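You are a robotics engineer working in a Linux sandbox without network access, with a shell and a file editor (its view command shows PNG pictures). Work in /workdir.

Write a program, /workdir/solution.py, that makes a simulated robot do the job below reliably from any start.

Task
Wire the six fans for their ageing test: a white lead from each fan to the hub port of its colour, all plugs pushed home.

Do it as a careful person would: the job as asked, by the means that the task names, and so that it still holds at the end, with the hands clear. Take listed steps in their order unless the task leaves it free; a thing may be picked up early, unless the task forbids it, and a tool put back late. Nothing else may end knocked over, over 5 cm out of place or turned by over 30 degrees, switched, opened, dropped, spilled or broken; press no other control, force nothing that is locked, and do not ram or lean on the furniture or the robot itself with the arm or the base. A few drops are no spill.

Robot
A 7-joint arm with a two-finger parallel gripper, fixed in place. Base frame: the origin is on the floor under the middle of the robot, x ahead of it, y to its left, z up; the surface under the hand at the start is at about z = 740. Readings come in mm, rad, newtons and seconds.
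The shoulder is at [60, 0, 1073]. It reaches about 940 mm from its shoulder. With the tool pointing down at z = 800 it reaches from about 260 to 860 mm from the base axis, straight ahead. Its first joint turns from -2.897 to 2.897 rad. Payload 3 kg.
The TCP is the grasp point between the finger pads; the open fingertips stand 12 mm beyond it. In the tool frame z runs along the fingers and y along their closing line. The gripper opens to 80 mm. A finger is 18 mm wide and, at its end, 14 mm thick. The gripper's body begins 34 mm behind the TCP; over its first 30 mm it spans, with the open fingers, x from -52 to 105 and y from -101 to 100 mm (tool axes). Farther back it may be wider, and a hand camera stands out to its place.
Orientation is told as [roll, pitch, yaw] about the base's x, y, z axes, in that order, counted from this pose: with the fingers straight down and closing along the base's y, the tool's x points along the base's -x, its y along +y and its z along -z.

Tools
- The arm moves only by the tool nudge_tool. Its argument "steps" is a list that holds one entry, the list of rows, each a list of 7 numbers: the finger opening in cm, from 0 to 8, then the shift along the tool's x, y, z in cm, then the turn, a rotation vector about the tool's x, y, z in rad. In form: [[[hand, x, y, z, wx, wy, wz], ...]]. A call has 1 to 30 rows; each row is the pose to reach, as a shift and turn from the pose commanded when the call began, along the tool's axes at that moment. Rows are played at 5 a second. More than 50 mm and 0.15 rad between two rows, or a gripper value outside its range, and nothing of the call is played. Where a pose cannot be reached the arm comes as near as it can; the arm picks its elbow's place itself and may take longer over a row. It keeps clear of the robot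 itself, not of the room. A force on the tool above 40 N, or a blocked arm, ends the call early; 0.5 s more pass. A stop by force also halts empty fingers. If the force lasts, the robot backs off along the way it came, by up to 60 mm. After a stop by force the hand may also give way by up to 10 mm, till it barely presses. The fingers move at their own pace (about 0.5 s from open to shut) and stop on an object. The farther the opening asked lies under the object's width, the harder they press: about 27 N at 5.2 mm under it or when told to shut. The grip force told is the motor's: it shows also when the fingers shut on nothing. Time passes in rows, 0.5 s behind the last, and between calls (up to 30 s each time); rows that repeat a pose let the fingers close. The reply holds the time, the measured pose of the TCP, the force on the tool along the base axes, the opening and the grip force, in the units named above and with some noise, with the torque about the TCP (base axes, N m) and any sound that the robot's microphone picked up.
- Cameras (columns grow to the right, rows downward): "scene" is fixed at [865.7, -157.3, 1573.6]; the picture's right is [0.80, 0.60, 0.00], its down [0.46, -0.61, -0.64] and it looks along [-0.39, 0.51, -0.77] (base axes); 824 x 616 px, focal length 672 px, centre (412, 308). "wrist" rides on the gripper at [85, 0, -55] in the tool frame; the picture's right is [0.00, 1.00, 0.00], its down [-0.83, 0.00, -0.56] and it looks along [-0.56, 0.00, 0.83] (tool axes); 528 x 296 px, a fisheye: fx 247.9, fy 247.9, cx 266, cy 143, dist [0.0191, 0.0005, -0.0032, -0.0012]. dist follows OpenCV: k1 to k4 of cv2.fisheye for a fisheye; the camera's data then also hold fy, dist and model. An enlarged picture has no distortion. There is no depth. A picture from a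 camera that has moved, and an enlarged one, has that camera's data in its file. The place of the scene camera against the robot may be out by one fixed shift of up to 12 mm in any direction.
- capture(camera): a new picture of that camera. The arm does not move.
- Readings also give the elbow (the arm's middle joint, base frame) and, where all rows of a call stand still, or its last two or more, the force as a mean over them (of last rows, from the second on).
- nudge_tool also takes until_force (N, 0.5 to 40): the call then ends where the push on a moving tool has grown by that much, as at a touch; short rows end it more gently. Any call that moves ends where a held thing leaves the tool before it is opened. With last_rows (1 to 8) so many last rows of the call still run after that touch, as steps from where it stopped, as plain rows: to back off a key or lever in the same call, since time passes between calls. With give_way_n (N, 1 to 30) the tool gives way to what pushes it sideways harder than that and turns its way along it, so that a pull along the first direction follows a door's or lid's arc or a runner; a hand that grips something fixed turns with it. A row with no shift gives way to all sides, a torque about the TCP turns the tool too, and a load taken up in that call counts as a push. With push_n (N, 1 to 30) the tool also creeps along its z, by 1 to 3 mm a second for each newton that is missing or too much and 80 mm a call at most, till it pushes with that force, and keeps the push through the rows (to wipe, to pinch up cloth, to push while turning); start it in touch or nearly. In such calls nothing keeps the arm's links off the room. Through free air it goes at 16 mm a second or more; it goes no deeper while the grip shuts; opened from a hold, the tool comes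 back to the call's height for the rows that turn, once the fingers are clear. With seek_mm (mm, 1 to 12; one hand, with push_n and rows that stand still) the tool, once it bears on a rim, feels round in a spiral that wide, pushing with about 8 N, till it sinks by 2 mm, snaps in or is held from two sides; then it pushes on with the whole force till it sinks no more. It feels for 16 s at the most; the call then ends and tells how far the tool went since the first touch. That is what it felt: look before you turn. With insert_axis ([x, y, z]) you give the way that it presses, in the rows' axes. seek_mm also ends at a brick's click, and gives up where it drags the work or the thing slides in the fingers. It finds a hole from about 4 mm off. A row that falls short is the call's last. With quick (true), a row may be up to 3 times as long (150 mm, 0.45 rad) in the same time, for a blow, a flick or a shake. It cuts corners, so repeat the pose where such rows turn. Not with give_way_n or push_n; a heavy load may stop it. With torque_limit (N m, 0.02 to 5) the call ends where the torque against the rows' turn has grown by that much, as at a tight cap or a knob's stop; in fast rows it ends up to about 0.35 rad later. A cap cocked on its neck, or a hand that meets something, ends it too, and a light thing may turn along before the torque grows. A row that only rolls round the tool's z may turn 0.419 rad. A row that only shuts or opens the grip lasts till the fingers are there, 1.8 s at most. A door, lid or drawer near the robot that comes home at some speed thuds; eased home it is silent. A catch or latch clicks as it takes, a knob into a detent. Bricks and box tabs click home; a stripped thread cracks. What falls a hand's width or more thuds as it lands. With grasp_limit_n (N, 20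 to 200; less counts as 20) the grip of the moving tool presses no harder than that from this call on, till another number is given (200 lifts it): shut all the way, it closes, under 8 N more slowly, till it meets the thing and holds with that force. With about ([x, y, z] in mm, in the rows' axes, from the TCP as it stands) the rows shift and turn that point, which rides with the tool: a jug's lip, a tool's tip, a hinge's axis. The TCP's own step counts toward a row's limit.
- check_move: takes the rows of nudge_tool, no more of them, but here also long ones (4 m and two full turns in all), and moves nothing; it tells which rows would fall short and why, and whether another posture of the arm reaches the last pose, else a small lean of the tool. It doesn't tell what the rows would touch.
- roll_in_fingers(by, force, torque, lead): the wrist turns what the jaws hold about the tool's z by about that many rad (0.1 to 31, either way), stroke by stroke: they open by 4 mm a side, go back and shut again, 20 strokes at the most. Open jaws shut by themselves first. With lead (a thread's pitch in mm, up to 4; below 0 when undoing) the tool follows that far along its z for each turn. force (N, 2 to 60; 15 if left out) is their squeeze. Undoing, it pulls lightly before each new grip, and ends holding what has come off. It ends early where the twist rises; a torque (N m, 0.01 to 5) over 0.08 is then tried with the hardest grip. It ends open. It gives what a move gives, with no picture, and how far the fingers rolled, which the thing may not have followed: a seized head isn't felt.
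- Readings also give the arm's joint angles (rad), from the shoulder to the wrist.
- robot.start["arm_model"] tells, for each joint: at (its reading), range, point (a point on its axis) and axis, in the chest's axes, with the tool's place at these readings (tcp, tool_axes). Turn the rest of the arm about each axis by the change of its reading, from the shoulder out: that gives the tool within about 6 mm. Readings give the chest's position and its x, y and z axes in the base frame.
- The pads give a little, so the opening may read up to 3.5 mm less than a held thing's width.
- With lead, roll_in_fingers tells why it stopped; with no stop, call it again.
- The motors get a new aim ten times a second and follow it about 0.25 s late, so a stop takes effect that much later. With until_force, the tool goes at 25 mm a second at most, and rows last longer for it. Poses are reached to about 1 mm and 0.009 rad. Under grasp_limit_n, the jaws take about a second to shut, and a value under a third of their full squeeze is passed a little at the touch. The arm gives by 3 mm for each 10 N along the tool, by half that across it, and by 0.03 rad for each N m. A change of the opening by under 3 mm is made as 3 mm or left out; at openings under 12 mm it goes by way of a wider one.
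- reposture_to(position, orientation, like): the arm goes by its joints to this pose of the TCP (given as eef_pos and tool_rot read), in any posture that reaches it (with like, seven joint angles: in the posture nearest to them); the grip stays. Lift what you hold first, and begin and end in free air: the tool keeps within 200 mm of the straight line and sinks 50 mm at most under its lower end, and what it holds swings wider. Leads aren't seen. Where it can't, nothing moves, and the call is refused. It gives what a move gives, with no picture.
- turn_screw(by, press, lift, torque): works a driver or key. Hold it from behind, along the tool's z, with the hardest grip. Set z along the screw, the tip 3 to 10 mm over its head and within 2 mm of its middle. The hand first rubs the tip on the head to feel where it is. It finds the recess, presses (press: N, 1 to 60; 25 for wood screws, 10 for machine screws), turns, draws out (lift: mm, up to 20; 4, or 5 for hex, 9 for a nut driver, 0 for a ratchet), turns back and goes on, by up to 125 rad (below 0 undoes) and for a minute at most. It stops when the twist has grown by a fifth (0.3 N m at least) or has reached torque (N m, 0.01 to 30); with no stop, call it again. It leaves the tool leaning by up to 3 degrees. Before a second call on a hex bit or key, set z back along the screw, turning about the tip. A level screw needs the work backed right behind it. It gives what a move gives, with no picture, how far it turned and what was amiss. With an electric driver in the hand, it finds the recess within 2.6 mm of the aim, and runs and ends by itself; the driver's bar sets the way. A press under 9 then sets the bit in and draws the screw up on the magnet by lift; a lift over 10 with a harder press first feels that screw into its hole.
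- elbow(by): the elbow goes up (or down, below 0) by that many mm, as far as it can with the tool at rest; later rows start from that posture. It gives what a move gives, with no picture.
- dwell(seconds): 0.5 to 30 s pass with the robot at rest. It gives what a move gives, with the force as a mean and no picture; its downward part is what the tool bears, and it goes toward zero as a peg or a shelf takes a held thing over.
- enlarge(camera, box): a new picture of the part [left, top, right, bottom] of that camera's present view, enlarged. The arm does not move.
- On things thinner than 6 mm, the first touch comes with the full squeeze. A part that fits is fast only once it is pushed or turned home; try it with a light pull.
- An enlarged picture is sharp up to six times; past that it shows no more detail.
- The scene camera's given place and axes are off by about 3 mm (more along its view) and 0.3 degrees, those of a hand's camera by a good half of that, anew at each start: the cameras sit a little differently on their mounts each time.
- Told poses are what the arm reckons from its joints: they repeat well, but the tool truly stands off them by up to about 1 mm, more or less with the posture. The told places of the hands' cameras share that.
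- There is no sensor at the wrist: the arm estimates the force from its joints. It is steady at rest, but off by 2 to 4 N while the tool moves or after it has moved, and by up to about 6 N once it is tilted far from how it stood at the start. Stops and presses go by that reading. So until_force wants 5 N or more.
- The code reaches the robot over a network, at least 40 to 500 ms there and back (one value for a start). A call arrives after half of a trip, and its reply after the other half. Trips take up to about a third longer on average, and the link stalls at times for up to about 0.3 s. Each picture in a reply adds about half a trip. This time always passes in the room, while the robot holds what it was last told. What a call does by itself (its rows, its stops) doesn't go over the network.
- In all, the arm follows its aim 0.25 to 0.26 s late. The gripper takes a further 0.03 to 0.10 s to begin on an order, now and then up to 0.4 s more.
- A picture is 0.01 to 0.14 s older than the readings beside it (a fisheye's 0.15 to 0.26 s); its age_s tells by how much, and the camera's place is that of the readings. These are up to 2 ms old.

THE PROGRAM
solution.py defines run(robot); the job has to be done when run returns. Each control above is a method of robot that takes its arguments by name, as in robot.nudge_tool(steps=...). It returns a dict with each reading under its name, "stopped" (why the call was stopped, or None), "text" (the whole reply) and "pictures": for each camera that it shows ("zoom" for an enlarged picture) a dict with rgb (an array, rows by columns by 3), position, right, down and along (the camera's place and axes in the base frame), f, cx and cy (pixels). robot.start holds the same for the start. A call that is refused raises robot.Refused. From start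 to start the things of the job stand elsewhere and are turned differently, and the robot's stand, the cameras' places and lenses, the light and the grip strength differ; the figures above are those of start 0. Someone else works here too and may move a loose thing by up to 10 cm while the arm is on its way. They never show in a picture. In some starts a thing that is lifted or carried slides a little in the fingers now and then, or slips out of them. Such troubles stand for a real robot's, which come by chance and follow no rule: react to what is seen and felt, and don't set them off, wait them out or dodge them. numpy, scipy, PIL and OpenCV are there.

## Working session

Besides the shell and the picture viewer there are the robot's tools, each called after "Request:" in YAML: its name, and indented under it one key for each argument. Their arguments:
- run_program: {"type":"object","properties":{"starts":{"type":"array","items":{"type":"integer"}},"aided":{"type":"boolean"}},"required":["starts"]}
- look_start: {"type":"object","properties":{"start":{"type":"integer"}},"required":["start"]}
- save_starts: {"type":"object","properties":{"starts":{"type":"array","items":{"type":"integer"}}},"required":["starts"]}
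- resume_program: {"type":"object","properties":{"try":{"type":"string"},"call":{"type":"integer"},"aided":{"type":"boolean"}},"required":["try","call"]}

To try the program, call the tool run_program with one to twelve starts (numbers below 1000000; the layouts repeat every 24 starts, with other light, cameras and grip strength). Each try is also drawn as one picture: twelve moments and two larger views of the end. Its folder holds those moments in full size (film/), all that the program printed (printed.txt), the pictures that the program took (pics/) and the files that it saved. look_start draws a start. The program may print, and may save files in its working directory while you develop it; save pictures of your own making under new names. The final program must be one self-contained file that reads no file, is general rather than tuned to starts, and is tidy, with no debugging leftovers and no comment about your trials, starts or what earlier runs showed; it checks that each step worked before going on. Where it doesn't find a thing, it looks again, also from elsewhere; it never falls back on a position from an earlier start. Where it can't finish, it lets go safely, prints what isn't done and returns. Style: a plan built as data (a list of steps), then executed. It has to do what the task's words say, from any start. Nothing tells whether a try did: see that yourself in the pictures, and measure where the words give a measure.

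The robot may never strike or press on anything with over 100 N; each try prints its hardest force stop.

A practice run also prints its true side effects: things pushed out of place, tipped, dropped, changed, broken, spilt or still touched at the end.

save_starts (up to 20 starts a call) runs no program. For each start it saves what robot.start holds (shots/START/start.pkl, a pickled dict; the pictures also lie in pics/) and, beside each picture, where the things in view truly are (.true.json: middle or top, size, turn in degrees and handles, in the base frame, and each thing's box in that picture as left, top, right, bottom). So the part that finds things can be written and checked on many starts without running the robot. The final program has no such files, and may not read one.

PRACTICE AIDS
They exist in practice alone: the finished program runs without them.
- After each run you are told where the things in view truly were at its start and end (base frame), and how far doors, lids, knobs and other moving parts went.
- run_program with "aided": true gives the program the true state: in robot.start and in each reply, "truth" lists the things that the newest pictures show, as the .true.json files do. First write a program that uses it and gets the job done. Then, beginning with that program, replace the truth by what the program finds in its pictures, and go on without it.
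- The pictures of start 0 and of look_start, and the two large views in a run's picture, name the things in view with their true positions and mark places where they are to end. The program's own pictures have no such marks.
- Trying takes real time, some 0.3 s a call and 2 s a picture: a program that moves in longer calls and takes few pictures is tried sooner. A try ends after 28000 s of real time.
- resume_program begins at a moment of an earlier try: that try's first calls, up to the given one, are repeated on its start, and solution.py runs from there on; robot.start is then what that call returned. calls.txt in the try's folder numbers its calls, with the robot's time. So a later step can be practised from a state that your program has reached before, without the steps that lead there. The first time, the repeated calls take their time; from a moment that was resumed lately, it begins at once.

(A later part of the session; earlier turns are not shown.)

Request:
run_program:
  starts: [21,24,45,48,29,33,36,52]

```text
start 21: the program ran to its end; ended at 758 s after 671 calls; force stops 0; side effects: none; picture: runs/016_start21/film.png
truly, at the start (base frame, mm): test lead middle [474.0, 220.0, 742.0]; flat plug middle [611.0, 257.0, 744.0], turned -92.0 degrees; round plug middle [608.0, 173.0, 745.0], turned -92.0 degrees; test lead middle [436.0, 37.0, 743.0]; flat plug middle [540.0, 135.0, 744.0], turned -64.0 degrees; round plug middle [578.0, 58.0, 746.0], turned -66.0 degrees; test lead middle [512.0, -19.0, 742.0]; flat plug middle [654.0, -16.0, 744.0], turned -106.0 degrees; round plug middle [631.0, -97.0, 745.0], turned -106.0 degrees; test lead middle [439.0, -165.0, 742.0]; flat plug middle [575.0, -123.0, 744.0], turned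 -90.0 degrees; round plug middle [575.0, -207.0, 745.0], turned -90.0 degrees; test lead middle [528.0, -382.0, 742.0]; flat plug middle [657.0, -320.0, 744.0], turned -82.0 degrees; round plug middle [670.0, -404.0, 745.0], turned -82.0 degrees; test lead middle [542.0, -546.0, 742.0]
truly, at the end (base frame, mm): test lead middle [555.0, 67.0, 770.0]; flat plug middle [664.0, -76.0, 782.0], turned -90.0 degrees; round plug middle [664.0, 200.0, 782.0], turned -90.0 degrees; test lead middle [543.0, 12.0, 755.0]; flat plug middle [664.0, -40.0, 782.0], turned -90.0 degrees; round plug middle [664.0, 40.0, 782.0], turned -90.0 degrees; test lead middle [565.0, -12.0, 764.0]; flat plug middle [664.0, -148.0, 782.0], turned -90.0 degrees; round plug middle [664.0, 120.0, 782.0], turned -90.0 degrees; test lead middle [536.0, -201.0, 759.0]; flat plug middle [664.0, -112.0, 782.0], turned -90.0 degrees; round plug middle [664.0, -300.0, 782.0], turned -90.0 degrees; test lead middle [534.0, -294.0, 757.0]; flat plug middle [664.0, -220.0, 782.0], turned -90.0 degrees; round plug middle [664.0, -380.0, 782.0], turned -90.0 degrees; test lead middle [549.0, -319.0, 763.0]
T740.8 M U R M R M Sx2 the plug did not snap in. All six fans are wired. real 957 s, 671 calls

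start 24: the program ran to its end; ended at 686 s after 558 calls; force stops 0; side effects: none; picture: runs/016_start24/film.png
truly, at the start (base frame, mm): test lead middle [269.0, 569.0, 742.0]; flat plug middle [352.0, 685.0, 744.0], turned -53.0 degrees; round plug middle [403.0, 618.0, 745.0], turned -53.0 degrees; test lead middle [329.0, 487.0, 742.0]; flat plug middle [428.0, 590.0, 744.0], turned -61.0 degrees; round plug middle [468.0, 516.0, 745.0], turned -61.0 degrees; test lead middle [441.0, 401.0, 743.0]; flat plug middle [559.0, 505.0, 744.0], turned -56.0 degrees; round plug middle [571.0, 402.0, 746.0], turned -62.0 degrees; test lead middle [460.0, 296.0, 742.0]; flat plug middle [510.0, 419.0, 744.0], turned -60.0 degrees; round plug middle [589.0, 372.0, 745.0], turned -41.0 degrees; test lead middle [451.0, 159.0, 736.0]; flat plug middle [533.0, 275.0, 744.0], turned -51.0 degrees; round plug middle [584.0, 209.0, 746.0], turned -53.0 degrees; test lead middle [645.0, 155.0, 742.0]
truly, at the end (base frame, mm): test lead middle [411.0, 513.0, 762.0]; flat plug middle [594.0, 487.0, 782.0], turned -45.0 degrees; round plug middle [399.0, 682.0, 782.0], turned 135.0 degrees; test lead middle [439.0, 471.0, 759.0]; flat plug middle [568.0, 512.0, 782.0], turned -45.0 degrees; round plug middle [512.0, 569.0, 782.0], turned -45.0 degrees; test lead middle [645.0, 260.0, 759.0]; flat plug middle [696.0, 385.0, 782.0], turned -45.0 degrees; round plug middle [809.0, 272.0, 782.0], turned -45.0 degrees; test lead middle [473.0, 445.0, 762.0]; flat plug middle [645.0, 436.0, 782.0], turned 135.0 degrees; round plug middle [455.0, 625.0, 782.0], turned -45.0 degrees; test lead middle [591.0, 308.0, 760.0]; flat plug middle [619.0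, 461.0, 782.0], turned -45.0 degrees; round plug middle [752.0, 329.0, 782.0], turned -45.0 degrees; test lead middle [684.0, 232.0, 759.0]
T740.3 Rx2 Sx2 the plug is not seen where it was. S All six fans are wired. real 783 s, 558 calls

start 45: the program ran to its end; ended at 919 s after 639 calls; force stops 0; side effects: none; picture: runs/016_start45/film.png
truly, at the start (base frame, mm): test lead middle [474.0, 220.0, 742.0]; flat plug middle [611.0, 257.0, 744.0], turned -92.0 degrees; round plug middle [608.0, 173.0, 745.0], turned -92.0 degrees; test lead middle [436.0, 37.0, 743.0]; flat plug middle [540.0, 135.0, 744.0], turned -64.0 degrees; round plug middle [578.0, 58.0, 746.0], turned -66.0 degrees; test lead middle [512.0, -19.0, 742.0]; flat plug middle [654.0, -16.0, 744.0], turned -106.0 degrees; round plug middle [631.0, -97.0, 745.0], turned -106.0 degrees; test lead middle [439.0, -165.0, 742.0]; flat plug middle [575.0, -123.0, 744.0], turned -90.0 degrees; round plug middle [575.0, -207.0, 745.0], turned -90.0 degrees; test lead middle [528.0, -382.0, 742.0]; flat plug middle [657.0, -320.0, 744.0], turned -82.0 degrees; round plug middle [670.0, -404.0, 745.0], turned -82.0 degrees; test lead middle [542.0, -546.0, 742.0]
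truly, at the end (base frame, mm): test lead middle [571.0, 65.0, 765.0]; flat plug middle [664.0, -76.0, 782.0], turned -90.0 degrees; round plug middle [664.0, 200.0, 782.0], turned -90.0 degrees; test lead middle [550.0, 37.0, 756.0]; flat plug middle [664.0, -40.0, 782.0], turned -90.0 degrees; round plug middle [664.0, 40.0, 782.0], turned -90.0 degrees; test lead middle [570.0, -17.0, 763.0]; flat plug middle [664.0, -148.0, 782.0], turned -90.0 degrees; round plug middle [664.0, 120.0, 782.0], turned -90.0 degrees; test lead middle [536.0, -200.0, 759.0]; flat plug middle [664.0, -112.0, 782.0], turned -90.0 degrees; round plug middle [664.0, -300.0, 782.0], turned -90.0 degrees; test lead middle [534.0, -293.0, 757.0]; flat plug middle [664.0, -220.0, 782.0], turned -90.0 degrees; round plug middle [664.0, -380.0, 782.0], turned -90.0 degrees; test lead middle [555.0, -322.0, 763.0]
T740.6 M U R M R M Sx4 U All six fans are wired. real 1034 s, 639 calls

start 48: the program ran to its end; ended at 797 s after 698 calls; force stops 1, the hardest at 40 N; side effects: none; picture: runs/016_start48/film.png
truly, at the start (base frame, mm): test lead middle [269.0, 569.0, 742.0]; flat plug middle [352.0, 685.0, 744.0], turned -53.0 degrees; round plug middle [403.0, 618.0, 745.0], turned -53.0 degrees; test lead middle [329.0, 487.0, 742.0]; flat plug middle [428.0, 590.0, 744.0], turned -61.0 degrees; round plug middle [468.0, 516.0, 745.0], turned -61.0 degrees; test lead middle [441.0, 401.0, 743.0]; flat plug middle [559.0, 505.0, 744.0], turned -56.0 degrees; round plug middle [571.0, 402.0, 746.0], turned -62.0 degrees; test lead middle [460.0, 296.0, 742.0]; flat plug middle [510.0, 419.0, 744.0], turned -60.0 degrees; round plug middle [589.0, 372.0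, 745.0], turned -41.0 degrees; test lead middle [451.0, 159.0, 736.0]; flat plug middle [533.0, 275.0, 744.0], turned -51.0 degrees; round plug middle [584.0, 209.0, 746.0], turned -53.0 degrees; test lead middle [645.0, 155.0, 742.0]
truly, at the end (base frame, mm): test lead middle [410.0, 511.0, 762.0]; flat plug middle [594.0, 487.0, 782.0], turned -45.0 degrees; round plug middle [399.0, 682.0, 781.0], turned 134.0 degrees; test lead middle [440.0, 467.0, 758.0]; flat plug middle [568.0, 512.0, 782.0], turned -45.0 degrees; round plug middle [512.0, 569.0, 782.0], turned -45.0 degrees; test lead middle [646.0, 258.0, 759.0]; flat plug middle [696.0, 385.0, 782.0], turned -45.0 degrees; round plug middle [809.0, 272.0, 782.0], turned -45.0 degrees; test lead middle [473.0, 446.0, 761.0]; flat plug middle [645.0, 436.0, 782.0], turned 135.0 degrees; round plug middle [455.0, 625.0, 782.0], turned -45.0 degrees; test lead middle [591.0, 308.0, 759.0]; flat plug middle [619.0, 461.0, 782.0], turned -45.0 degrees; round plug middle [752.0, 329.0, 782.0], turned -45.0 degrees; test lead middle [684.0, 232.0, 758.0]
T740.2 Rx2 Sx2 the plug did not snap in. Sx2 the plug did not snap in. All six fans are wired. real 1074 s, 698 calls

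start 29: the program ran to its end; ended at 1376 s after 926 calls; force stops 0; side effects: none; picture: runs/016_start29/film.png
truly, at the start (base frame, mm): test lead middle [381.0, 438.0, 742.0]; flat plug middle [425.0, 573.0, 744.0], turned -35.0 degrees; round plug middle [494.0, 525.0, 745.0], turned -35.0 degrees; test lead middle [439.0, 317.0, 743.0]; flat plug middle [478.0, 455.0, 745.0], turned -37.0 degrees; round plug middle [555.0, 404.0, 745.0], turned -36.0 degrees; test lead middle [433.0, 329.0, 744.0]; flat plug middle [527.0, 435.0, 744.0], turned -62.0 degrees; round plug middle [573.0, 360.0, 746.0], turned -56.0 degrees; test lead middle [558.0, 227.0, 742.0]; flat plug middle [631.0, 350.0, 744.0], turned -48.0 degrees; round plug middle [688.0, 288.0, 745.0], turned -48.0 degrees; test lead middle [597.0, 118.0, 743.0]; flat plug middle [631.0, 257.0, 745.0], turned -31.0 degrees; round plug middle [704.0, 214.0, 745.0], turned -31.0 degrees; test lead middle [688.0, 21.0, 742.0]
truly, at the end (base frame, mm): test lead middle [473.0, 470.0, 777.0]; flat plug middle [629.0, 451.0, 782.0], turned -45.0 degrees; round plug middle [434.0, 646.0, 782.0], turned -45.0 degrees; test lead middle [519.0, 430.0, 760.0]; flat plug middle [680.0, 400.0, 782.0], turned -45.0 degrees; round plug middle [491.0, 589.0, 781.0], turned -44.0 degrees; test lead middle [491.0, 417.0, 755.0]; flat plug middle [604.0, 476.0, 782.0], turned -45.0 degrees; round plug middle [547.0, 533.0, 782.0], turned -45.0 degrees; test lead middle [676.0, 249.0, 759.0]; flat plug middle [655.0, 426.0, 782.0], turned -45.0 degrees; round plug middle [788.0, 293.0, 782.0], turned -44.0 degrees; test lead middle [680.0, 247.0, 760.0]; flat plug middle [731.0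, 349.0, 782.0], turned -45.0 degrees; round plug middle [845.0, 236.0, 782.0], turned -45.0 degrees; test lead middle [730.0, 189.0, 757.0]
T739.9 Mx3 Sx2 R M Sx2 Rx2 S the arm fell short of its goal (stopped in row 13: the force on the tool changed by as much as was asked; the commanded pose now lies on the row's line, as far along as the tool got). the plug is not seen where it was. the arm fell short of its goal (stopped in row 17: the force on the tool changed by as much as was asked; the commanded pose now lies on the row's line, as far along as the tool got). the plug is not seen where it was. S a plug is not home.x2 All six fans are wired. real 1383 s, 926 calls

start 33: the program ran to its end; ended at 972 s after 631 calls; force stops 0; side effects: none; picture: runs/016_start33/film.png
truly, at the start (base frame, mm): test lead middle [137.0, 658.0, 742.0]; flat plug middle [235.0, 762.0, 744.0], turned -61.0 degrees; round plug middle [276.0, 689.0, 745.0], turned -61.0 degrees; test lead middle [299.0, 583.0, 743.0]; flat plug middle [347.0, 720.0, 744.0], turned -35.0 degrees; round plug middle [411.0, 667.0, 745.0], turned -38.0 degrees; test lead middle [298.0, 465.0, 743.0]; flat plug middle [405.0, 563.0, 744.0], turned -64.0 degrees; round plug middle [441.0, 472.0, 745.0], turned -69.0 degrees; test lead middle [415.0, 357.0, 742.0]; flat plug middle [507.0, 466.0, 744.0], turned -57.0 degrees; round plug middle [553.0, 396.0, 745.0], turned -57.0 degrees; test lead middle [628.0, 257.0, 742.0]; flat plug middle [622.0, 400.0, 744.0], turned -15.0 degrees; round plug middle [704.0, 378.0, 745.0], turned -15.0 degrees; test lead middle [829.0, 120.0, 742.0]
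truly, at the end (base frame, mm): test lead middle [345.0, 582.0, 770.0]; flat plug middle [523.0, 557.0, 782.0], turned -45.0 degrees; round plug middle [328.0, 753.0, 782.0], turned -45.0 degrees; test lead middle [397.0, 520.0, 765.0]; flat plug middle [574.0, 507.0, 782.0], turned -45.0 degrees; round plug middle [385.0, 696.0, 782.0], turned 134.0 degrees; test lead middle [375.0, 529.0, 759.0]; flat plug middle [497.0, 583.0, 782.0], turned -45.0 degrees; round plug middle [441.0, 639.0, 781.0], turned -45.0 degrees; test lead middle [520.0, 379.0, 759.0]; flat plug middle [548.0, 532.0, 782.0], turned -45.0 degrees; round plug middle [682.0, 399.0, 782.0], turned -45.0 degrees; test lead middle [585.0, 311.0, 757.0]; flat plug middle [625.0, 455.0, 782.0], turned -45.0 degrees; round plug middle [738.0, 343.0, 782.0], turned -45.0 degrees; test lead middle [659.0, 340.0, 776.0]
T740.3 M S the arm fell short of its goal (stopped in row 9: the force on the tool changed by as much as was asked; the commanded pose now lies on the row's line, as far along as the tool got). S M R Sx2 All six fans are wired. real 956 s, 631 calls

start 36: the program ran to its end; ended at 922 s after 602 calls; force stops 0; side effects: none; picture: runs/016_start36/film.png
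truly, at the start (base frame, mm): test lead middle [205.0, 646.0, 742.0]; flat plug middle [271.0, 773.0, 744.0], turned -45.0 degrees; round plug middle [331.0, 714.0, 745.0], turned -45.0 degrees; test lead middle [254.0, 389.0, 740.0]; flat plug middle [316.0, 517.0, 744.0], turned -43.0 degrees; round plug middle [378.0, 460.0, 745.0], turned -43.0 degrees; test lead middle [381.0, 346.0, 743.0]; flat plug middle [475.0, 453.0, 744.0], turned -54.0 degrees; round plug middle [520.0, 383.0, 745.0], turned -59.0 degrees; test lead middle [449.0, 412.0, 742.0]; flat plug middle [527.0, 523.0, 744.0], turned -58.0 degrees; round plug middle [588.0, 464.0, 745.0], turned -53.0 degrees; test lead middle [636.0, 250.0, 744.0]; flat plug middle [690.0, 377.0, 744.0], turned -39.0 degrees; round plug middle [756.0, 325.0, 745.0], turned -39.0 degrees; test lead middle [547.0, 229.0, 742.0]
truly, at the end (base frame, mm): test lead middle [348.0, 584.0, 772.0]; flat plug middle [523.0, 558.0, 782.0], turned -45.0 degrees; round plug middle [328.0, 753.0, 782.0], turned -45.0 degrees; test lead middle [403.0, 520.0, 772.0]; flat plug middle [574.0, 507.0, 782.0], turned -45.0 degrees; round plug middle [385.0, 696.0, 782.0], turned -45.0 degrees; test lead middle [380.0, 524.0, 759.0]; flat plug middle [497.0, 583.0, 782.0], turned -45.0 degrees; round plug middle [441.0, 640.0, 782.0], turned -45.0 degrees; test lead middle [519.0, 379.0, 759.0]; flat plug middle [549.0, 532.0, 782.0], turned -45.0 degrees; round plug middle [682.0, 399.0, 782.0], turned -45.0 degrees; test lead middle [580.0, 321.0, 759.0]; flat plug middle [625.0, 456.0, 782.0], turned -45.0 degrees; round plug middle [738.0, 343.0, 782.0], turned -45.0 degrees; test lead middle [612.0, 304.0, 761.0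]
T739.7 S M R Sx4 All six fans are wired. real 895 s, 602 calls

start 52: the program ran to its end; ended at 795 s after 576 calls; force stops 0; side effects: none; picture: runs/016_start52/film.png
truly, at the start (base frame, mm): test lead middle [170.0, 378.0, 742.0]; flat plug middle [246.0, 499.0, 744.0], turned -49.0 degrees; round plug middle [301.0, 436.0, 745.0], turned -49.0 degrees; test lead middle [320.0, 410.0, 743.0]; flat plug middle [357.0, 548.0, 744.0], turned -32.0 degrees; round plug middle [428.0, 503.0, 745.0], turned -32.0 degrees; test lead middle [304.0, 312.0, 743.0]; flat plug middle [415.0, 404.0, 745.0], turned -66.0 degrees; round plug middle [447.0, 325.0, 745.0], turned -69.0 degrees; test lead middle [435.0, 265.0, 742.0]; flat plug middle [488.0, 398.0, 744.0], turned -38.0 degrees; round plug middle [553.0, 344.0, 745.0], turned -39.0 degrees; test lead middle [402.0, 133.0, 743.0]; flat plug middle [500.0, 233.0, 745.0], turned -60.0 degrees; round plug middle [545.0, 161.0, 745.0], turned -64.0 degrees; test lead middle [589.0, -39.0, 742.0]
truly, at the end (base frame, mm): test lead middle [358.0, 488.0, 773.0]; flat plug middle [523.0, 416.0, 782.0], turned -45.0 degrees; round plug middle [328.0, 611.0, 782.0], turned -45.0 degrees; test lead middle [373.0, 390.0, 759.0]; flat plug middle [498.0, 441.0, 782.0], turned -45.0 degrees; round plug middle [441.0, 498.0, 782.0], turned -45.0 degrees; test lead middle [402.0, 431.0, 774.0]; flat plug middle [574.0, 365.0, 782.0], turned -45.0 degrees; round plug middle [385.0, 555.0, 782.0], turned -45.0 degrees; test lead middle [528.0, 229.0, 759.0]; flat plug middle [549.0, 390.0, 782.0], turned -45.0 degrees; round plug middle [682.0, 258.0, 782.0], turned -45.0 degrees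; test lead middle [595.0, 161.0, 757.0]; flat plug middle [625.0, 314.0, 782.0], turned -45.0 degrees; round plug middle [738.0, 201.0, 782.0], turned -45.0 degrees; test lead middle [613.0, 160.0, 763.0]
T740.6 S the plug is not seen where it was. S M R M R All six fans are wired. real 821 s, 576 calls
```

```bash
cd /workdir && cat > tmp/ph.py <<'E'
import sys,re,glob,numpy as np
rows=[]
for f in sorted(sum([glob.glob(f'/workdir/runs/{a}/log.txt') for a in sys.argv[1:]],[])):
    n=0;cur=None;tilt=0;sl=''
    for l in open(f):
        t=l.split(None,2)[-1];N=lambda s:[float(x) for x in re.findall(r'-?\d+\.\d*',s)]
        if t.startswith('survey'): n=int(t.split()[1])
        if t.startswith('grip'): tilt=N(t)[4]
        if t.startswith('push_home'): cur=dict(run=f.split('/')[3][9:],n=n,tilt=tilt,tries=[]);rows.append(cur);sl=''
        if t.startswith(('let_go','lay_down')): cur=None
        if cur is None: continue
        if t.startswith('SLID'): sl=t.strip()
        if t.startswith('line_up'): cur['tries'].append(dict(sl=sl));sl=''
        if t.startswith('HOLE'): cur['name']=t.split()[1][0]+t.split()[2][:3];cur['tries'][-1]['hole']=N(t)[:3]
        if 'until_force' in t and cur['tries']:
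            v=N(t);cur['tries'][-1].update(c=t.split()[0],x=v[0],miss=v[7:9],F=v[9:12],g=v[13],snap='snap' in t,stop='stopped' in t)
print(len(rows),'pushes; first try',sum(r['tries'][0].get('snap',0) for r in rows if r['tries']))
for k in 'fr':
    H=np.array([r['tries'][0]['hole']+r['tries'][0]['miss'] for r in rows if r['tries'] and r['name'][0]==k]);print(k,np.percentile(H,[0,5,50,95,100],axis=0).T.round(1).tolist(),'corr dz',np.corrcoef(H[:,1],H[:,4])[0,1].round(2),'snap+stop',sum(r['tries'][0]['snap'] and r['tries'][0]['stop'] for r in rows if r['tries'] and r['name'][0]==k))
for r in rows:
    if len(r['tries'])>1 or r['tries'] and r['tries'][0]['hole'][2]<.5:
        print(r['run'],r['n'],r['name'],r['tilt'],'grip',r['tries'][0]['g'])
        for t in r['tries']: print('   ',*[t.get(k) for k in('c','sl','hole','x','miss','F')],'snap'*t.get('snap',0),'stop'*t.get('stop',0))
E
python3 tmp/ph.py '016_*'; grep -h -B3 -A1 "passed its limit" runs/016_*/log.txt | cut -c1-170; grep -h UNW runs/016_*/log.txt
```

```text
101 pushes; first try 96
f [[-0.2, 0.0, 0.2, 0.6, 0.6], [0.2, 0.4, 0.8, 1.1, 1.4], [0.7, 0.8, 0.9, 1.0, 1.0], [-0.6, -0.5, 0.0, 0.3, 0.7], [-0.7, -0.3, 0.2, 0.9, 1.1]] corr dz -0.01 snap+stop 23
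r [[-0.4, -0.2, 0.3, 0.8, 1.4], [0.0, 0.4, 0.8, 1.2, 1.4], [0.5, 0.7, 0.9, 1.0, 1.0], [-0.7, -0.4, 0.0, 0.2, 0.8], [-1.4, -0.8, -0.0, 0.7, 1.3]] corr dz 0.34 snap+stop 19
21 7 fyel -17.2 grip 31.7
    c171 SLID -0.3 3.6 [0.4, 1.0, 0.91] -22.4 [0.2, 0.1] [1.3, -0.1, 1.2]  stop
    c180  [0.6, 1.0, 0.88] -12.8 [-0.2, -0.9] [-19.5, 4.4, 5.2] snap 
21 20 rora -11.5 grip 32.2
    c548  [1.2, 0.6, 0.52] -22.5 [-0.4, -1.4] [0.4, 1.6, 0.2]  stop
    c557  [1.0, 1.2, 0.38] -13.7 [-1.1, 2.7] [-19.8, 6.5, 9.0]  
    c566  [1.2, 1.0, 0.44] -17.7 [-1.2, -5.2] [-0.2, 1.3, 0.9]  stop
    c575  [-0.2, 3.2, 0.46] -10.8 [-0.9, 1.6] [-12.9, 3.8, 7.9]  
    c584  [0.0, 3.2, 0.47] -10.7 [-1.0, 1.7] [-13.1, 4.0, 7.9]  
33 9 rora -21.8 grip 36.6
    c236 SLID 1.8 -5.9 [-0.4, 0.0, 0.75] -20.5 [-0.3, -1.4] [-3.8, 1.3, 0.0]  stop
    c245  [-0.4, 0.0, 0.69] -14.1 [-0.1, 0.1] [-2.8, -1.1, 1.6] snap stop
48 15 rpur -5.7 grip 35.0
    c404 SLID 6.0 7.0 [0.4, 1.2, 0.7] -17.2 [0.0, -0.7] [-2.0, 1.1, 2.2]  stop
    c413  [0.6, 1.2, 0.67] -16.6 [-0.0, -1.9] [-1.7, -0.4, 1.1]  stop
    c422  [0.4, 1.0, 0.69] -17.9 [0.3, 1.0] [-2.8, 0.8, 3.2]  stop
    c431  [0.4, 1.4, 0.68] -17.7 [-1.3, -0.8] [-5.9, -3.0, 2.8]  stop
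    c440  [0.6, 1.4, 0.66] -17.0 [1.6, -0.8] [-1.9, 2.6, 1.0]  stop
48 20 rblu -5.7 grip 35.5
    c582  [0.4, 1.0, 0.93] -27.7 [-0.0, -0.5] [-2.0, 2.8, 0.4]  stop
    c590  [0.4, 1.0, 0.87] -26.5 [0.2, -1.3] [1.8, 0.3, -1.9]  stop
    c598  [0.2, 1.0, 0.91] -27.6 [0.3, 0.7] [-1.6, -0.1, 1.0]  stop
    c606  [0.6, 1.0, 0.89] -29.5 [-1.5, -0.7] [-2.6, -1.2, 0.7]  stop
    c614  [0.4, 0.8, 0.87] -26.5 [1.8, -0.4] [0.3, 1.6, 0.4]  stop
 538   424   grip [-128.2  223.1   12. ] [  0.    0.  -27.2] open 34.6 stretch 540
 541   428    c372 until_force tcp [-128.   223.6   15. ] [  0.3   0.  -27.3] miss [0.3 0.5 0. ] F [-0.3  0.6  0.6] w 35.0 0.0 
 542   429    c373 until_force tcp [-127.8  223.5   12.4] [  0.2   0.  -27.3] miss [0.5 0.4 0.4] F [0.6 0.7 3.3] w 35.0 0.1 
 543   430    c374  tcp [-127.3  223.6   12.3] [  0.1   0.  -27.3] miss [0.8 0.5 0.3] F [-0.4  1.1  1.2] w 1.7 34.8 stopped in row 1: the force on the tool passed its lim
 554   434    c375 until_force plug [-207.3  239.7   13.8] [ 0.1 -0.1 18.5] miss [-0.1 -0.6  0. ] F [0.9 2.  1.1] w 1.7 35.4 
  79    70 UNWOUND [0.684, -0.087, -1.025, 1.868, -0.171, 1.599, -0.312] [-0.278, -0.044, -0.096, 1.869, -0.117, 1.592, -0.363]
  93    88 UNWOUND [1.089, -0.257, -1.34, 1.862, -0.314, 1.634, -0.18] [-0.321, -0.047, -0.058, 1.876, -0.106, 1.583, -0.363]
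 955   823 UNWOUND [-1.422, -0.194, 1.089, 1.89, 0.065, 1.621, -0.375] [-0.264, -0.084, 0.017, 1.892, -0.075, 1.618, -0.243]
```

```bash
cd /workdir && wc -l src/*.py && cat src/a_head.py src/b_arm.py src/c_rig.py
```

```text
  170 src/a_head.py
  141 src/b_arm.py
  150 src/c_rig.py
  197 src/d_plugs.py
   85 src/e_trace.py
  180 src/f_bench.py
  205 src/g_grip.py
  250 src/h_steps.py
  170 src/i_plan.py
  107 src/z_debug.py
 1655 total
"""Wire six fans to the hub ports of their colours.

Lengths are in mm. The rig's frame has its origin on the table under the middle of the hub's
front, x into the sockets, y along the row and z up. A plug's frame has its origin in the middle
of its white body and x toward its metal tip.
"""
import contextlib
import functools
import itertools
from collections import Counter, namedtuple

import cv2
import numpy as np
from scipy import ndimage
from scipy.optimize import linear_sum_assignment
from scipy.spatial.distance import cdist
from scipy.spatial.transform import Rotation

FLAT, ROUND = "flat", "round"
OTHER_END = {FLAT: ROUND, ROUND: FLAT}

# The parts.
LEADS = 6
HUB_HEIGHT, HUB_HALF_WIDTH, PORT_PITCH, SOCKET_HEIGHT = 70.0, 113.0, 36.0, 42.0
RIG_HALF_WIDTH, TABLE_DEPTH = 372.0, 340.0
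BODY_HALF, TIP_LENGTH, BOOT_LENGTH = 13.0, 9.0, 10.0
PLUG_WIDTH = {FLAT: 16.0, ROUND: 11.0}
PLUG_HEIGHT = {FLAT: 9.0, ROUND: 11.0}
CABLE_RADIUS, CABLE_LENGTH = 1.75, 454.0

# The robot.
NOMINAL_TABLE = 740.0
SHOULDER = np.array([60.0, 0.0, 1073.0])
WRIST_IN_TOOL = np.array([0.0, 0.0, -207.0])
WRIST_OFFSET, ARM_REACH = 88.0, 706.0
WRIST_MIDDLE, WRIST_RANGE = 0.785, 2.65
CAMERA_IN_TOOL, CAMERA_LEAN = np.array([85.0, 0.0, -55.0]), 0.598
FINGER_TIP, FINGER_HALF, FINGER_THICK = 12.0, 9.0, 14.5
LEAST_OPENING, PADS_GIVE = 13.0, 2.7
TOOL_DOWN = np.diag([-1.0, 1.0, -1.0])
UP = np.array([0.0, 0.0, 1.0])

# The work.
SURVEY_HALF_WIDTH, UNTRACED, SURE = 600.0, 60.0, 10.0
CARRY_HEIGHT, TRAVEL_HEIGHT, STAND_OFF = 62.0, 105.0, 12.0
STRIDE, MOST_PLANS = 4.0, 70


class Trouble(Exception):
    """A step did not have the result that it should have."""


# ---------------------------------------------------------------- geometry

def turn(yaw=0.0, pitch=0.0, roll=0.0):
    return Rotation.from_euler("xyz", [roll, pitch, yaw]).as_matrix()


def wrap(angle):
    return (angle + np.pi) % (2 * np.pi) - np.pi


def heading(angle):
    return np.stack([np.cos(angle), np.sin(angle)], -1)


def direction(vector):
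    return np.arctan2(vector[1], vector[0])


def norm(vectors):
    return np.linalg.norm(vectors, axis=-1)


def lattice(*ticks):
    return np.array(list(itertools.product(*ticks)), float)


class Pose:
    """A place p with the axes in the columns of R."""

    def __init__(self, p=(0, 0, 0), R=np.eye(3)):
        self.p, self.R = np.array(p, float), np.array(R, float)

    def __call__(self, points):
        return np.asarray(points, float) @ self.R.T + self.p

    def __matmul__(self, other):
        return Pose(self(other.p), self.R @ other.R)

    @property
    def inverse(self):
        return Pose(-self.p @ self.R, self.R.T)

    @property
    def yaw(self):
        return direction(self.R[:, 0])

    def shifted(self, shift):
        return Pose(self.p + shift, self.R)

    def nudged(self, twist):
        """Shifted along and turned about its own axes."""
        return self @ Pose(twist[:3], Rotation.from_rotvec(twist[3:]).as_matrix())


def stretch(tool):
    """How far the wrist is from the shoulder with the tool at this pose."""
    to_flange = tool(WRIST_IN_TOOL) - SHOULDER
    along = to_flange @ tool.R[:, 2]
    return np.hypot(along, np.sqrt(to_flange @ to_flange - along ** 2) - WRIST_OFFSET)


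def bearing(point):
    return direction(point - SHOULDER)


def wrist_turn(tool):
    """How far the last joint is from the middle of its range with the tool at this pose."""
    return wrap(tool.yaw + np.pi - bearing(tool.p) - WRIST_MIDDLE)


def within_reach(tool):
    return stretch(tool) < ARM_REACH and abs(wrist_turn(tool)) < WRIST_RANGE


def halfway(start, end):
    """The pose between two poses of the tool, on the way that keeps the last joint in its range."""
    swing = wrist_turn(end) - wrist_turn(start) + bearing(end.p) - bearing(start.p)
    rest = Rotation.from_matrix((turn(swing) @ start.R).T @ end.R).as_rotvec()
    return Pose((start.p + end.p) / 2, turn(swing / 2) @ start.R @ Rotation.from_rotvec(rest / 2).as_matrix())


def sample(image, xy):
    """The image's values at these [column, row] places, interpolated."""
    places = np.asarray(xy, np.float32).reshape(-1, 2)
    grid = np.resize(places, (len(places) // 64 + 1, 64, 2))
    values = cv2.remap(image, grid, None, cv2.INTER_LINEAR, borderMode=cv2.BORDER_REPLICATE)
    return values.ravel()[:len(places)].reshape(xy.shape[:-1])


class View:
    """A picture without distortion and the camera that took it."""

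    def __init__(self, picture, offset=np.zeros(3)):
        self.rgb = np.ascontiguousarray(picture["rgb"])
        axes = np.column_stack([picture["right"], picture["down"], picture["along"]])
        self.eye = Pose(picture["position"] + offset, axes)
        self.f, self.centre = picture["f"], np.array([picture["cx"], picture["cy"]])

    def project(self, points):
        local = self.eye.inverse(points)
        return local[..., :2] / local[..., 2:] * self.f + self.centre

    def flatten(self, plane, scale, size):
        """The picture laid on the plane's x (columns) and y (rows), and where it covers it."""
        lens = np.array([[self.f, 0, self.centre[0]], [0, self.f, self.centre[1]], [0, 0, 1]])
        local = self.eye.inverse @ plane
        warp = lens @ np.column_stack([local.R[:, :2] * scale, local.p])
        flags = cv2.INTER_LINEAR | cv2.WARP_INVERSE_MAP
        inner = np.pad(np.full(np.subtract(self.rgb.shape[:2], 4), 255, np.uint8), 2)
        depth = np.add.outer(warp[2, 1] * np.arange(size[1]), warp[2, 0] * np.arange(size[0]))
        covered = (cv2.warpPerspective(inner, warp, size, flags=flags) == 255) & (depth > -warp[2, 2])
        return cv2.warpPerspective(self.rgb, warp, size, flags=flags) * covered[..., None], covered

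    def slide(self, point, plane_point, normal):
        """Where the line of sight through the point meets the plane."""
        sight = point - self.eye.p
        return self.eye.p + sight * ((plane_point - self.eye.p) @ normal) / (sight @ normal)


# ---------------------------------------------------------------- the arm and its camera

class Arm:
    """Moves the tool between poses of the base frame and takes the wrist's pictures."""

    def __init__(self, robot):
        self.robot = robot
        self.lens = robot.start["pictures"]["wrist"]
        self.camera_error, self.table = np.zeros(3), NOMINAL_TABLE
        self.sounds = []
        self.opening = min(80.0, robot.start["gripper_width"])
        self.read(robot.start)
        self.aim, self.settled = self.pose, True

    def call(self, control, **arguments):
        try:
            return getattr(self.robot, control)(**arguments)
        except self.robot.Refused as refusal:
            raise Trouble(f"{control} was refused ({refusal})") from refusal

    def read(self, reply):
        self.reply = reply
        self.pose = Pose(reply["eef_pos"], turn(*reply["tool_rot"][::-1]) @ TOOL_DOWN)
        self.width = reply["gripper_width"]
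        self.sounds += [line for line in reply["text"].splitlines() if line.startswith("heard")]

    def heard(self, sound):
        """Whether this sound has been heard since it was last asked for."""
        before, self.sounds = self.sounds, [line.replace(sound, "") for line in self.sounds]
        return before != self.sounds

    def play(self, poses, **options):
        """One call with a row for each pose; tells whether it ran to its end."""
        rows = []
        for pose in poses:
            step = self.aim.inverse @ pose
            rows.append([float(value) for value in
                         (self.opening / 10, *step.p / 10, *Rotation.from_matrix(step.R).as_rotvec())])
        self.read(self.call("nudge_tool", steps=[rows], **options))
        self.settled = all(pose is self.aim for pose in poses) and not options
        miss = poses[-1].inverse @ self.pose
        if self.reply["stopped"] or norm(miss.p) > 2 + 0.5 * norm(self.reply["ft_force"]):
            self.aim = self.pose
        else:
            self.aim = poses[-1].nudged(0.15 * np.r_[miss.p, Rotation.from_matrix(miss.R).as_rotvec()])
        return not self.reply["stopped"]

    def move(self, *goals, speed=200.0, **options):
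        """Go through the goals on straight lines; tells whether nothing stopped it."""
        poses, last = [], self.aim
        for goal in goals:
            step = last.inverse @ goal
            twist = np.r_[step.p, Rotation.from_matrix(step.R).as_rotvec()]
            count = int(max(norm(twist[:3]) / (speed / 5), norm(twist[3:]) / 0.13) + 0.999)
            poses += [last.nudged(twist * (k + 1) / count) for k in range(count)]
            last = goal
        return all(self.play(poses[k:k + 30], **options) for k in range(0, len(poses), 30))

    def reach(self, *goals, **options):
        """As move, but the last goal has to be reached."""
        for way, tolerance in ((goals, 2.5), (goals[-1:], 6)):
            if not self.move(*way, **options):
                break
            if norm(self.pose.p - goals[-1].p) < tolerance:
                return
        raise Trouble(f"the arm fell short of its goal ({self.reply['stopped'] or 'it was held back'})")

    def travel(self, goal):
        """Go to the goal above everything on the table, turning the wrist the way it has room."""
        high = [pose.shifted(max(self.table + TRAVEL_HEIGHT - pose.p[2], 0) * UP) for pose in (self.aim, goal)]
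        self.reach(high[0], halfway(*high), high[1], goal)

    def unwind(self):
        """Bring the elbow back up if the shoulder has wound round, as poses are less true then; needs free air."""
        joints = self.reply["joint angles"]
        if abs(joints[2]) > 1.0:
            like = [bearing(self.pose.p), 0, 0, joints[3], 0, joints[5], -wrist_turn(self.pose) - WRIST_MIDDLE]
            with contextlib.suppress(Trouble):
                self.read(self.call("reposture_to", position=list(self.reply["eef_pos"]),
                                    orientation=list(self.reply["tool_rot"]), like=[float(angle) for angle in like]))
                self.aim, self.settled = self.pose, False

    def grip(self, opening):
        self.opening = opening
        self.play([self.aim] * 2)

    def look(self, points):
        """An enlarged wrist picture that just holds these points."""
        if not self.settled:
            self.play([self.aim])
        lens = self.lens
        matrix = np.array([[lens["f"], 0, lens["cx"]], [0, lens["fy"], lens["cy"]], [0, 0, 1]])
        dist = np.array(lens["dist"], float)
        eye = self.pose @ Pose(CAMERA_IN_TOOL, turn(pitch=-CAMERA_LEAN) @ turn(np.pi / 2))
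        local = eye.inverse(points)
        wanted = local[:, :2] / local[:, 2:]
        middle, half = (wanted.min(0) + wanted.max(0)) / 2, np.ptp(wanted, axis=0).max() / 2
        aim, reach = middle, 20.0
        for _ in range(8):
            pixel = cv2.fisheye.distortPoints(aim.reshape(1, 1, 2), matrix, dist)[0, 0]
            size = np.array(lens["rgb"].shape[1::-1])
            pixel = np.clip(pixel, 8, size - 8)
            corners = np.clip(pixel + lattice((-reach, reach), (-8, 8)), 0, size)
            shown = cv2.fisheye.undistortPoints(corners[None], matrix, dist)[0]
            aim = aim + 0.7 * (middle - (shown.min(0) + shown.max(0)) / 2)
            reach = max(8.0, reach * (2 * half / np.ptp(shown, axis=0).max()) ** 0.7)
        box = [int(round(value)) for value in (*corners[0], *corners[-1])]
        picture = self.call("enlarge", camera="wrist", box=box)["pictures"]["zoom"]
        return View(picture, self.pose.R @ self.camera_error)

    def calibrate(self):
        """Find how the camera sits on its mount, from the seams between pads and fingers."""
        view = self.look(self.pose(lattice((-10, 10), (-56, 56), (-8, 14))))
        seam = self.width / 2 + 9.8
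        points = np.vstack([lattice((8.8,), (-seam, seam), np.linspace(-4, 8, 10)),
                            lattice(np.linspace(-7, 7, 10), (0.7 - seam, seam - 0.7), (-6,))])
        outward = np.sign(points) * [0, 0.25, 0]
        light = np.sqrt(view.rgb.mean(2, dtype=np.float32))
        error = np.zeros(3)
        for step, blur in ((0.8, 2.0), (0.15, 0.8)):
            image = cv2.GaussianBlur(light, (0, 0), blur)
            errors = error + step * lattice(*[range(-8, 9)] * 3)
            white, black = (sample(image, view.project(self.pose(points + side - errors[:, None])))
                            for side in (outward, -outward))
            error = errors[(white - black).sum(1).argmax()]
        self.camera_error = self.camera_error + error


def camera_pose(place, yaw, lean):
    """The tool's pose that has the camera at this place, leaning that far from straight down.

    A place that is too far off is drawn in toward the robot.
    """
    axes = turn(yaw, CAMERA_LEAN - lean) @ TOOL_DOWN
    tool = Pose(place - axes @ CAMERA_IN_TOOL, axes)
    while stretch(tool) > ARM_REACH - 10:
        inward = (SHOULDER - tool.p) * [1, 1, 0]
        tool = tool.shifted(5 * inward / norm(inward))
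    return tool


# ---------------------------------------------------------------- finding the rig

def spot_hub(view, around, radius, yaws, scale):
    """The best match for the row of coloured labels on the hub's black top: score, rig pose."""
    count, pitch = int(2 * radius / scale), int(round(PORT_PITCH / scale))
    best = 0.0, None
    for yaw in yaws:
        plane = Pose(around + HUB_HEIGHT * UP, turn(yaw)) @ Pose([-radius, -radius, 0])
        rgb, covered = view.flatten(plane, scale, (count, count))
        light = np.log(rgb.astype(np.float32) + 30)
        light[~covered] = np.nan
        box = np.ones(int(24 / scale) | 1, np.float32)
        mean = cv2.sepFilter2D(light, -1, box / len(box), box / len(box))
        red, green, blue = cv2.split(mean)
        value, tint = np.maximum(np.maximum(red, green), blue), (red - green) + 1j * (green - blue)
        behind = int(round(32 / scale))
        contrast = np.minimum(value[:, :-behind] - value[:, behind:], 1.2)
        change = np.minimum(abs(tint[pitch:] - tint[:-pitch]), 0.8)[:, :-behind]
        rows = count - 5 * pitch
        score = np.nan_to_num(np.min([contrast[k * pitch:][:rows] for k in range(6)], 0)
                              * np.mean([change[k * pitch:][:rows] for k in range(5)], 0))
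        row, column = np.unravel_index(score.argmax(), score.shape)
        if score[row, column] > best[0]:
            origin = [column * scale - 16, row * scale + 2.5 * PORT_PITCH, -HUB_HEIGHT]
            best = score[row, column], plane @ Pose(origin)
    return best


def outside_hole(kind, y, z):
    """How far these places on a socket's face are outside its metal rim."""
    return np.maximum(abs(y) - 7.0, abs(z) - 3.2) if kind == FLAT else np.hypot(y, z) - 3.7


def spot_holes(view, middle, half_width, scale):
    """The sockets seen round this pose on the rig's front: (match, kind, place, colour) each."""
    half_height = 18
    plane = middle @ Pose([0, -half_width, -half_height], np.roll(np.eye(3), 1, 0))
    rgb, _ = view.flatten(plane, scale, (int(2 * half_width / scale), int(2 * half_height / scale)))
    vivid = 2.0 * rgb.max(2).astype(np.float32) - rgb.min(2)
    y, z = np.meshgrid(*(scale * np.arange(-round(half / scale), round(half / scale) + 1) for half in (11, 7)))
    holes = []
    for kind in (FLAT, ROUND):
        distance = outside_hole(kind, y, z)
        template = np.clip(distance / 0.8 + 0.5, 0, 1).astype(np.float32)
        match = cv2.matchTemplate(vivid, template, cv2.TM_CCOEFF_NORMED)
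        peaks = (match == ndimage.maximum_filter(match, int(15 / scale))) & (match > 0.65)
        for row, column in np.argwhere(peaks):
            surround = rgb[row:row + len(y), column:column + len(y[0])][distance > 1].astype(float)
            colour = np.median(surround, 0)
            even = np.percentile(norm(surround - colour), 85) < 0.25 * norm(colour)
            if even and np.ptp(colour) > 0.12 * colour.max() + 5:
                place = plane([column * scale + y.max(), row * scale + z.max(), 0])
                holes.append((match[row, column], kind, place, colour))
    return [hole for hole in holes
            if not any(other[0] > hole[0] and norm(other[2] - hole[2]) < 20 for other in holes)]


def hole_offset(view, socket):
    """How far from its known place, in its own axes, the socket is seen between the fingers; 0 if it is not seen."""
    rgb = cv2.GaussianBlur(view.rgb.astype(np.float32), (0, 0), 1.5)
    above = view.project(socket.pose(lattice((0,), range(-3, 4), (7, 8, 9))))
    colour = np.array([np.median(sample(channel, above)) for channel in cv2.split(rgb)])
    foreign = np.clip(norm(rgb - colour) / (0.2 * norm(colour)) - 0.5, 0, 1)
    places = lattice((0,), *[np.arange(-8, 8.1, 0.4)] * 2)
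    offsets = lattice((0,), *[np.arange(-4.6, 4.7, 0.2)] * 2)
    distance = outside_hole(socket.kind, *places.T[1:])
    rim, face = (sample(foreign, view.project(socket.pose(offsets[:, None] + places[abs(distance - side) < 0.4])))
                 for side in (-0.4, 0.7))
    score = rim.mean(1) - face.mean(1)
    hole_offset.dbg = score.max(), foreign
    return offsets[score.argmax()] * (score.max() > 0.35)


def hue(colour):
    red, green, blue = colour
    return np.arctan2(np.sqrt(3) * (green - blue), 2 * red - green - blue)


def colour_name(colour):
    names = {"orange": 28, "yellow": 55, "green": 130, "blue": 210, "purple": 265, "pink": 340}
    return min(names, key=lambda name: abs(wrap(hue(colour) - np.radians(names[name]))))


Socket = namedtuple("Socket", "kind colour pose")
Rig = namedtuple("Rig", "pose circuits")


def measure_rig(arm, guess):
    """Look closely at the hub and both rows of fans; a circuit is {FLAT: port, ROUND: fan}."""
    def look_at_row(rig, side, kind, count):
        for back, aside, height in ((120, 0, 175), (135, 25, 200), (110, -25, 165)):
            arm.reach(camera_pose(rig([-back, 0.9 * side + aside, height]), rig.yaw, CAMERA_LEAN))
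            middle = rig @ Pose([0, side, SOCKET_HEIGHT])
            view = arm.look(middle([[0, -130, 0], [0, 130, 0]]))
            holes = [hole for hole in spot_holes(view, middle, 135, 0.2) if hole[1] == kind]
            if len(holes) == count:
                holes.sort(key=lambda hole: hole[2] @ rig.R[:, 1])
                return view, np.array([hole[2] for hole in holes]), [hole[3] for hole in holes]
        raise Trouble(f"cannot make out the {kind} sockets")

    view, ports, port_colours = look_at_row(guess, 0, FLAT, 6)
    ports = np.array([view.slide(port, ports.mean(0), UP) for port in ports])
    step = np.polyfit(np.arange(6), ports, 1)[0]
    ports = view.eye.p + (ports - view.eye.p) * PORT_PITCH / norm(step)
    rig = Pose(ports.mean(0) - SOCKET_HEIGHT * UP, turn(np.arctan2(-step[0], step[1])))
    fans, fan_colours = [], []
    for side in (-250, 250):
        view, places, colours = look_at_row(rig, side, ROUND, 3)
        fans += [view.slide(place, ports.mean(0), UP) for place in places]
        fan_colours += colours
    apart = np.array([[abs(wrap(hue(fan) - hue(port))) for port in port_colours] for fan in fan_colours])
    pairs = linear_sum_assignment(apart ** 2)
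    if apart[pairs].max() > 0.5:
        raise Trouble("the fans' colours do not match the hub's")
    circuits = []
    for fan, port in zip(*pairs):
        name = colour_name(fan_colours[fan])
        circuits.append({FLAT: Socket(FLAT, name, Pose(ports[port], rig.R)),
                         ROUND: Socket(ROUND, name, Pose(fans[fan], rig.R))})
    return Rig(rig, circuits)


def overviews(arm):
    """Pictures in which to search for the hub: the scene's, then the wrist's all round."""
    yield View(arm.robot.start["pictures"]["scene"])
    for yaw in np.clip(bearing(arm.pose.p) + np.array([0.0, 0.7, -0.7, -1.4, 1.4]), -1.6, 1.6):
        ahead = Pose(NOMINAL_TABLE * UP, turn(yaw))
        arm.reach(camera_pose(ahead([450, 0, 480]), yaw, 0.5))
        yield arm.look(ahead(lattice((450, 900), (-380, 380), (HUB_HEIGHT,))))
        yield View(arm.call("capture", camera="scene")["pictures"]["scene"])


def find_rig(arm):
    for view in overviews(arm):
        yaws = np.radians(np.arange(-120, 121, 4))
        score, guess = spot_hub(view, np.array([400, 0, NOMINAL_TABLE]), 950, yaws, 4.0)
        if score < 0.1:
            continue
        try:
            arm.reach(camera_pose(guess([-220, 0, 450]), guess.yaw, 0.35))
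            arm.calibrate()
            view = arm.look(guess(lattice((-70, 110), (-190, 190), (HUB_HEIGHT,))))
            score, guess = spot_hub(view, guess.p, 200, guess.yaw + np.radians(np.arange(-8, 9)), 2.0)
            if score > 0.1:
                return measure_rig(arm, guess)
        except Trouble as trouble:
            print(f"Looking for the hub again: {trouble}.")
    raise Trouble("the hub and the fans were not found")
```

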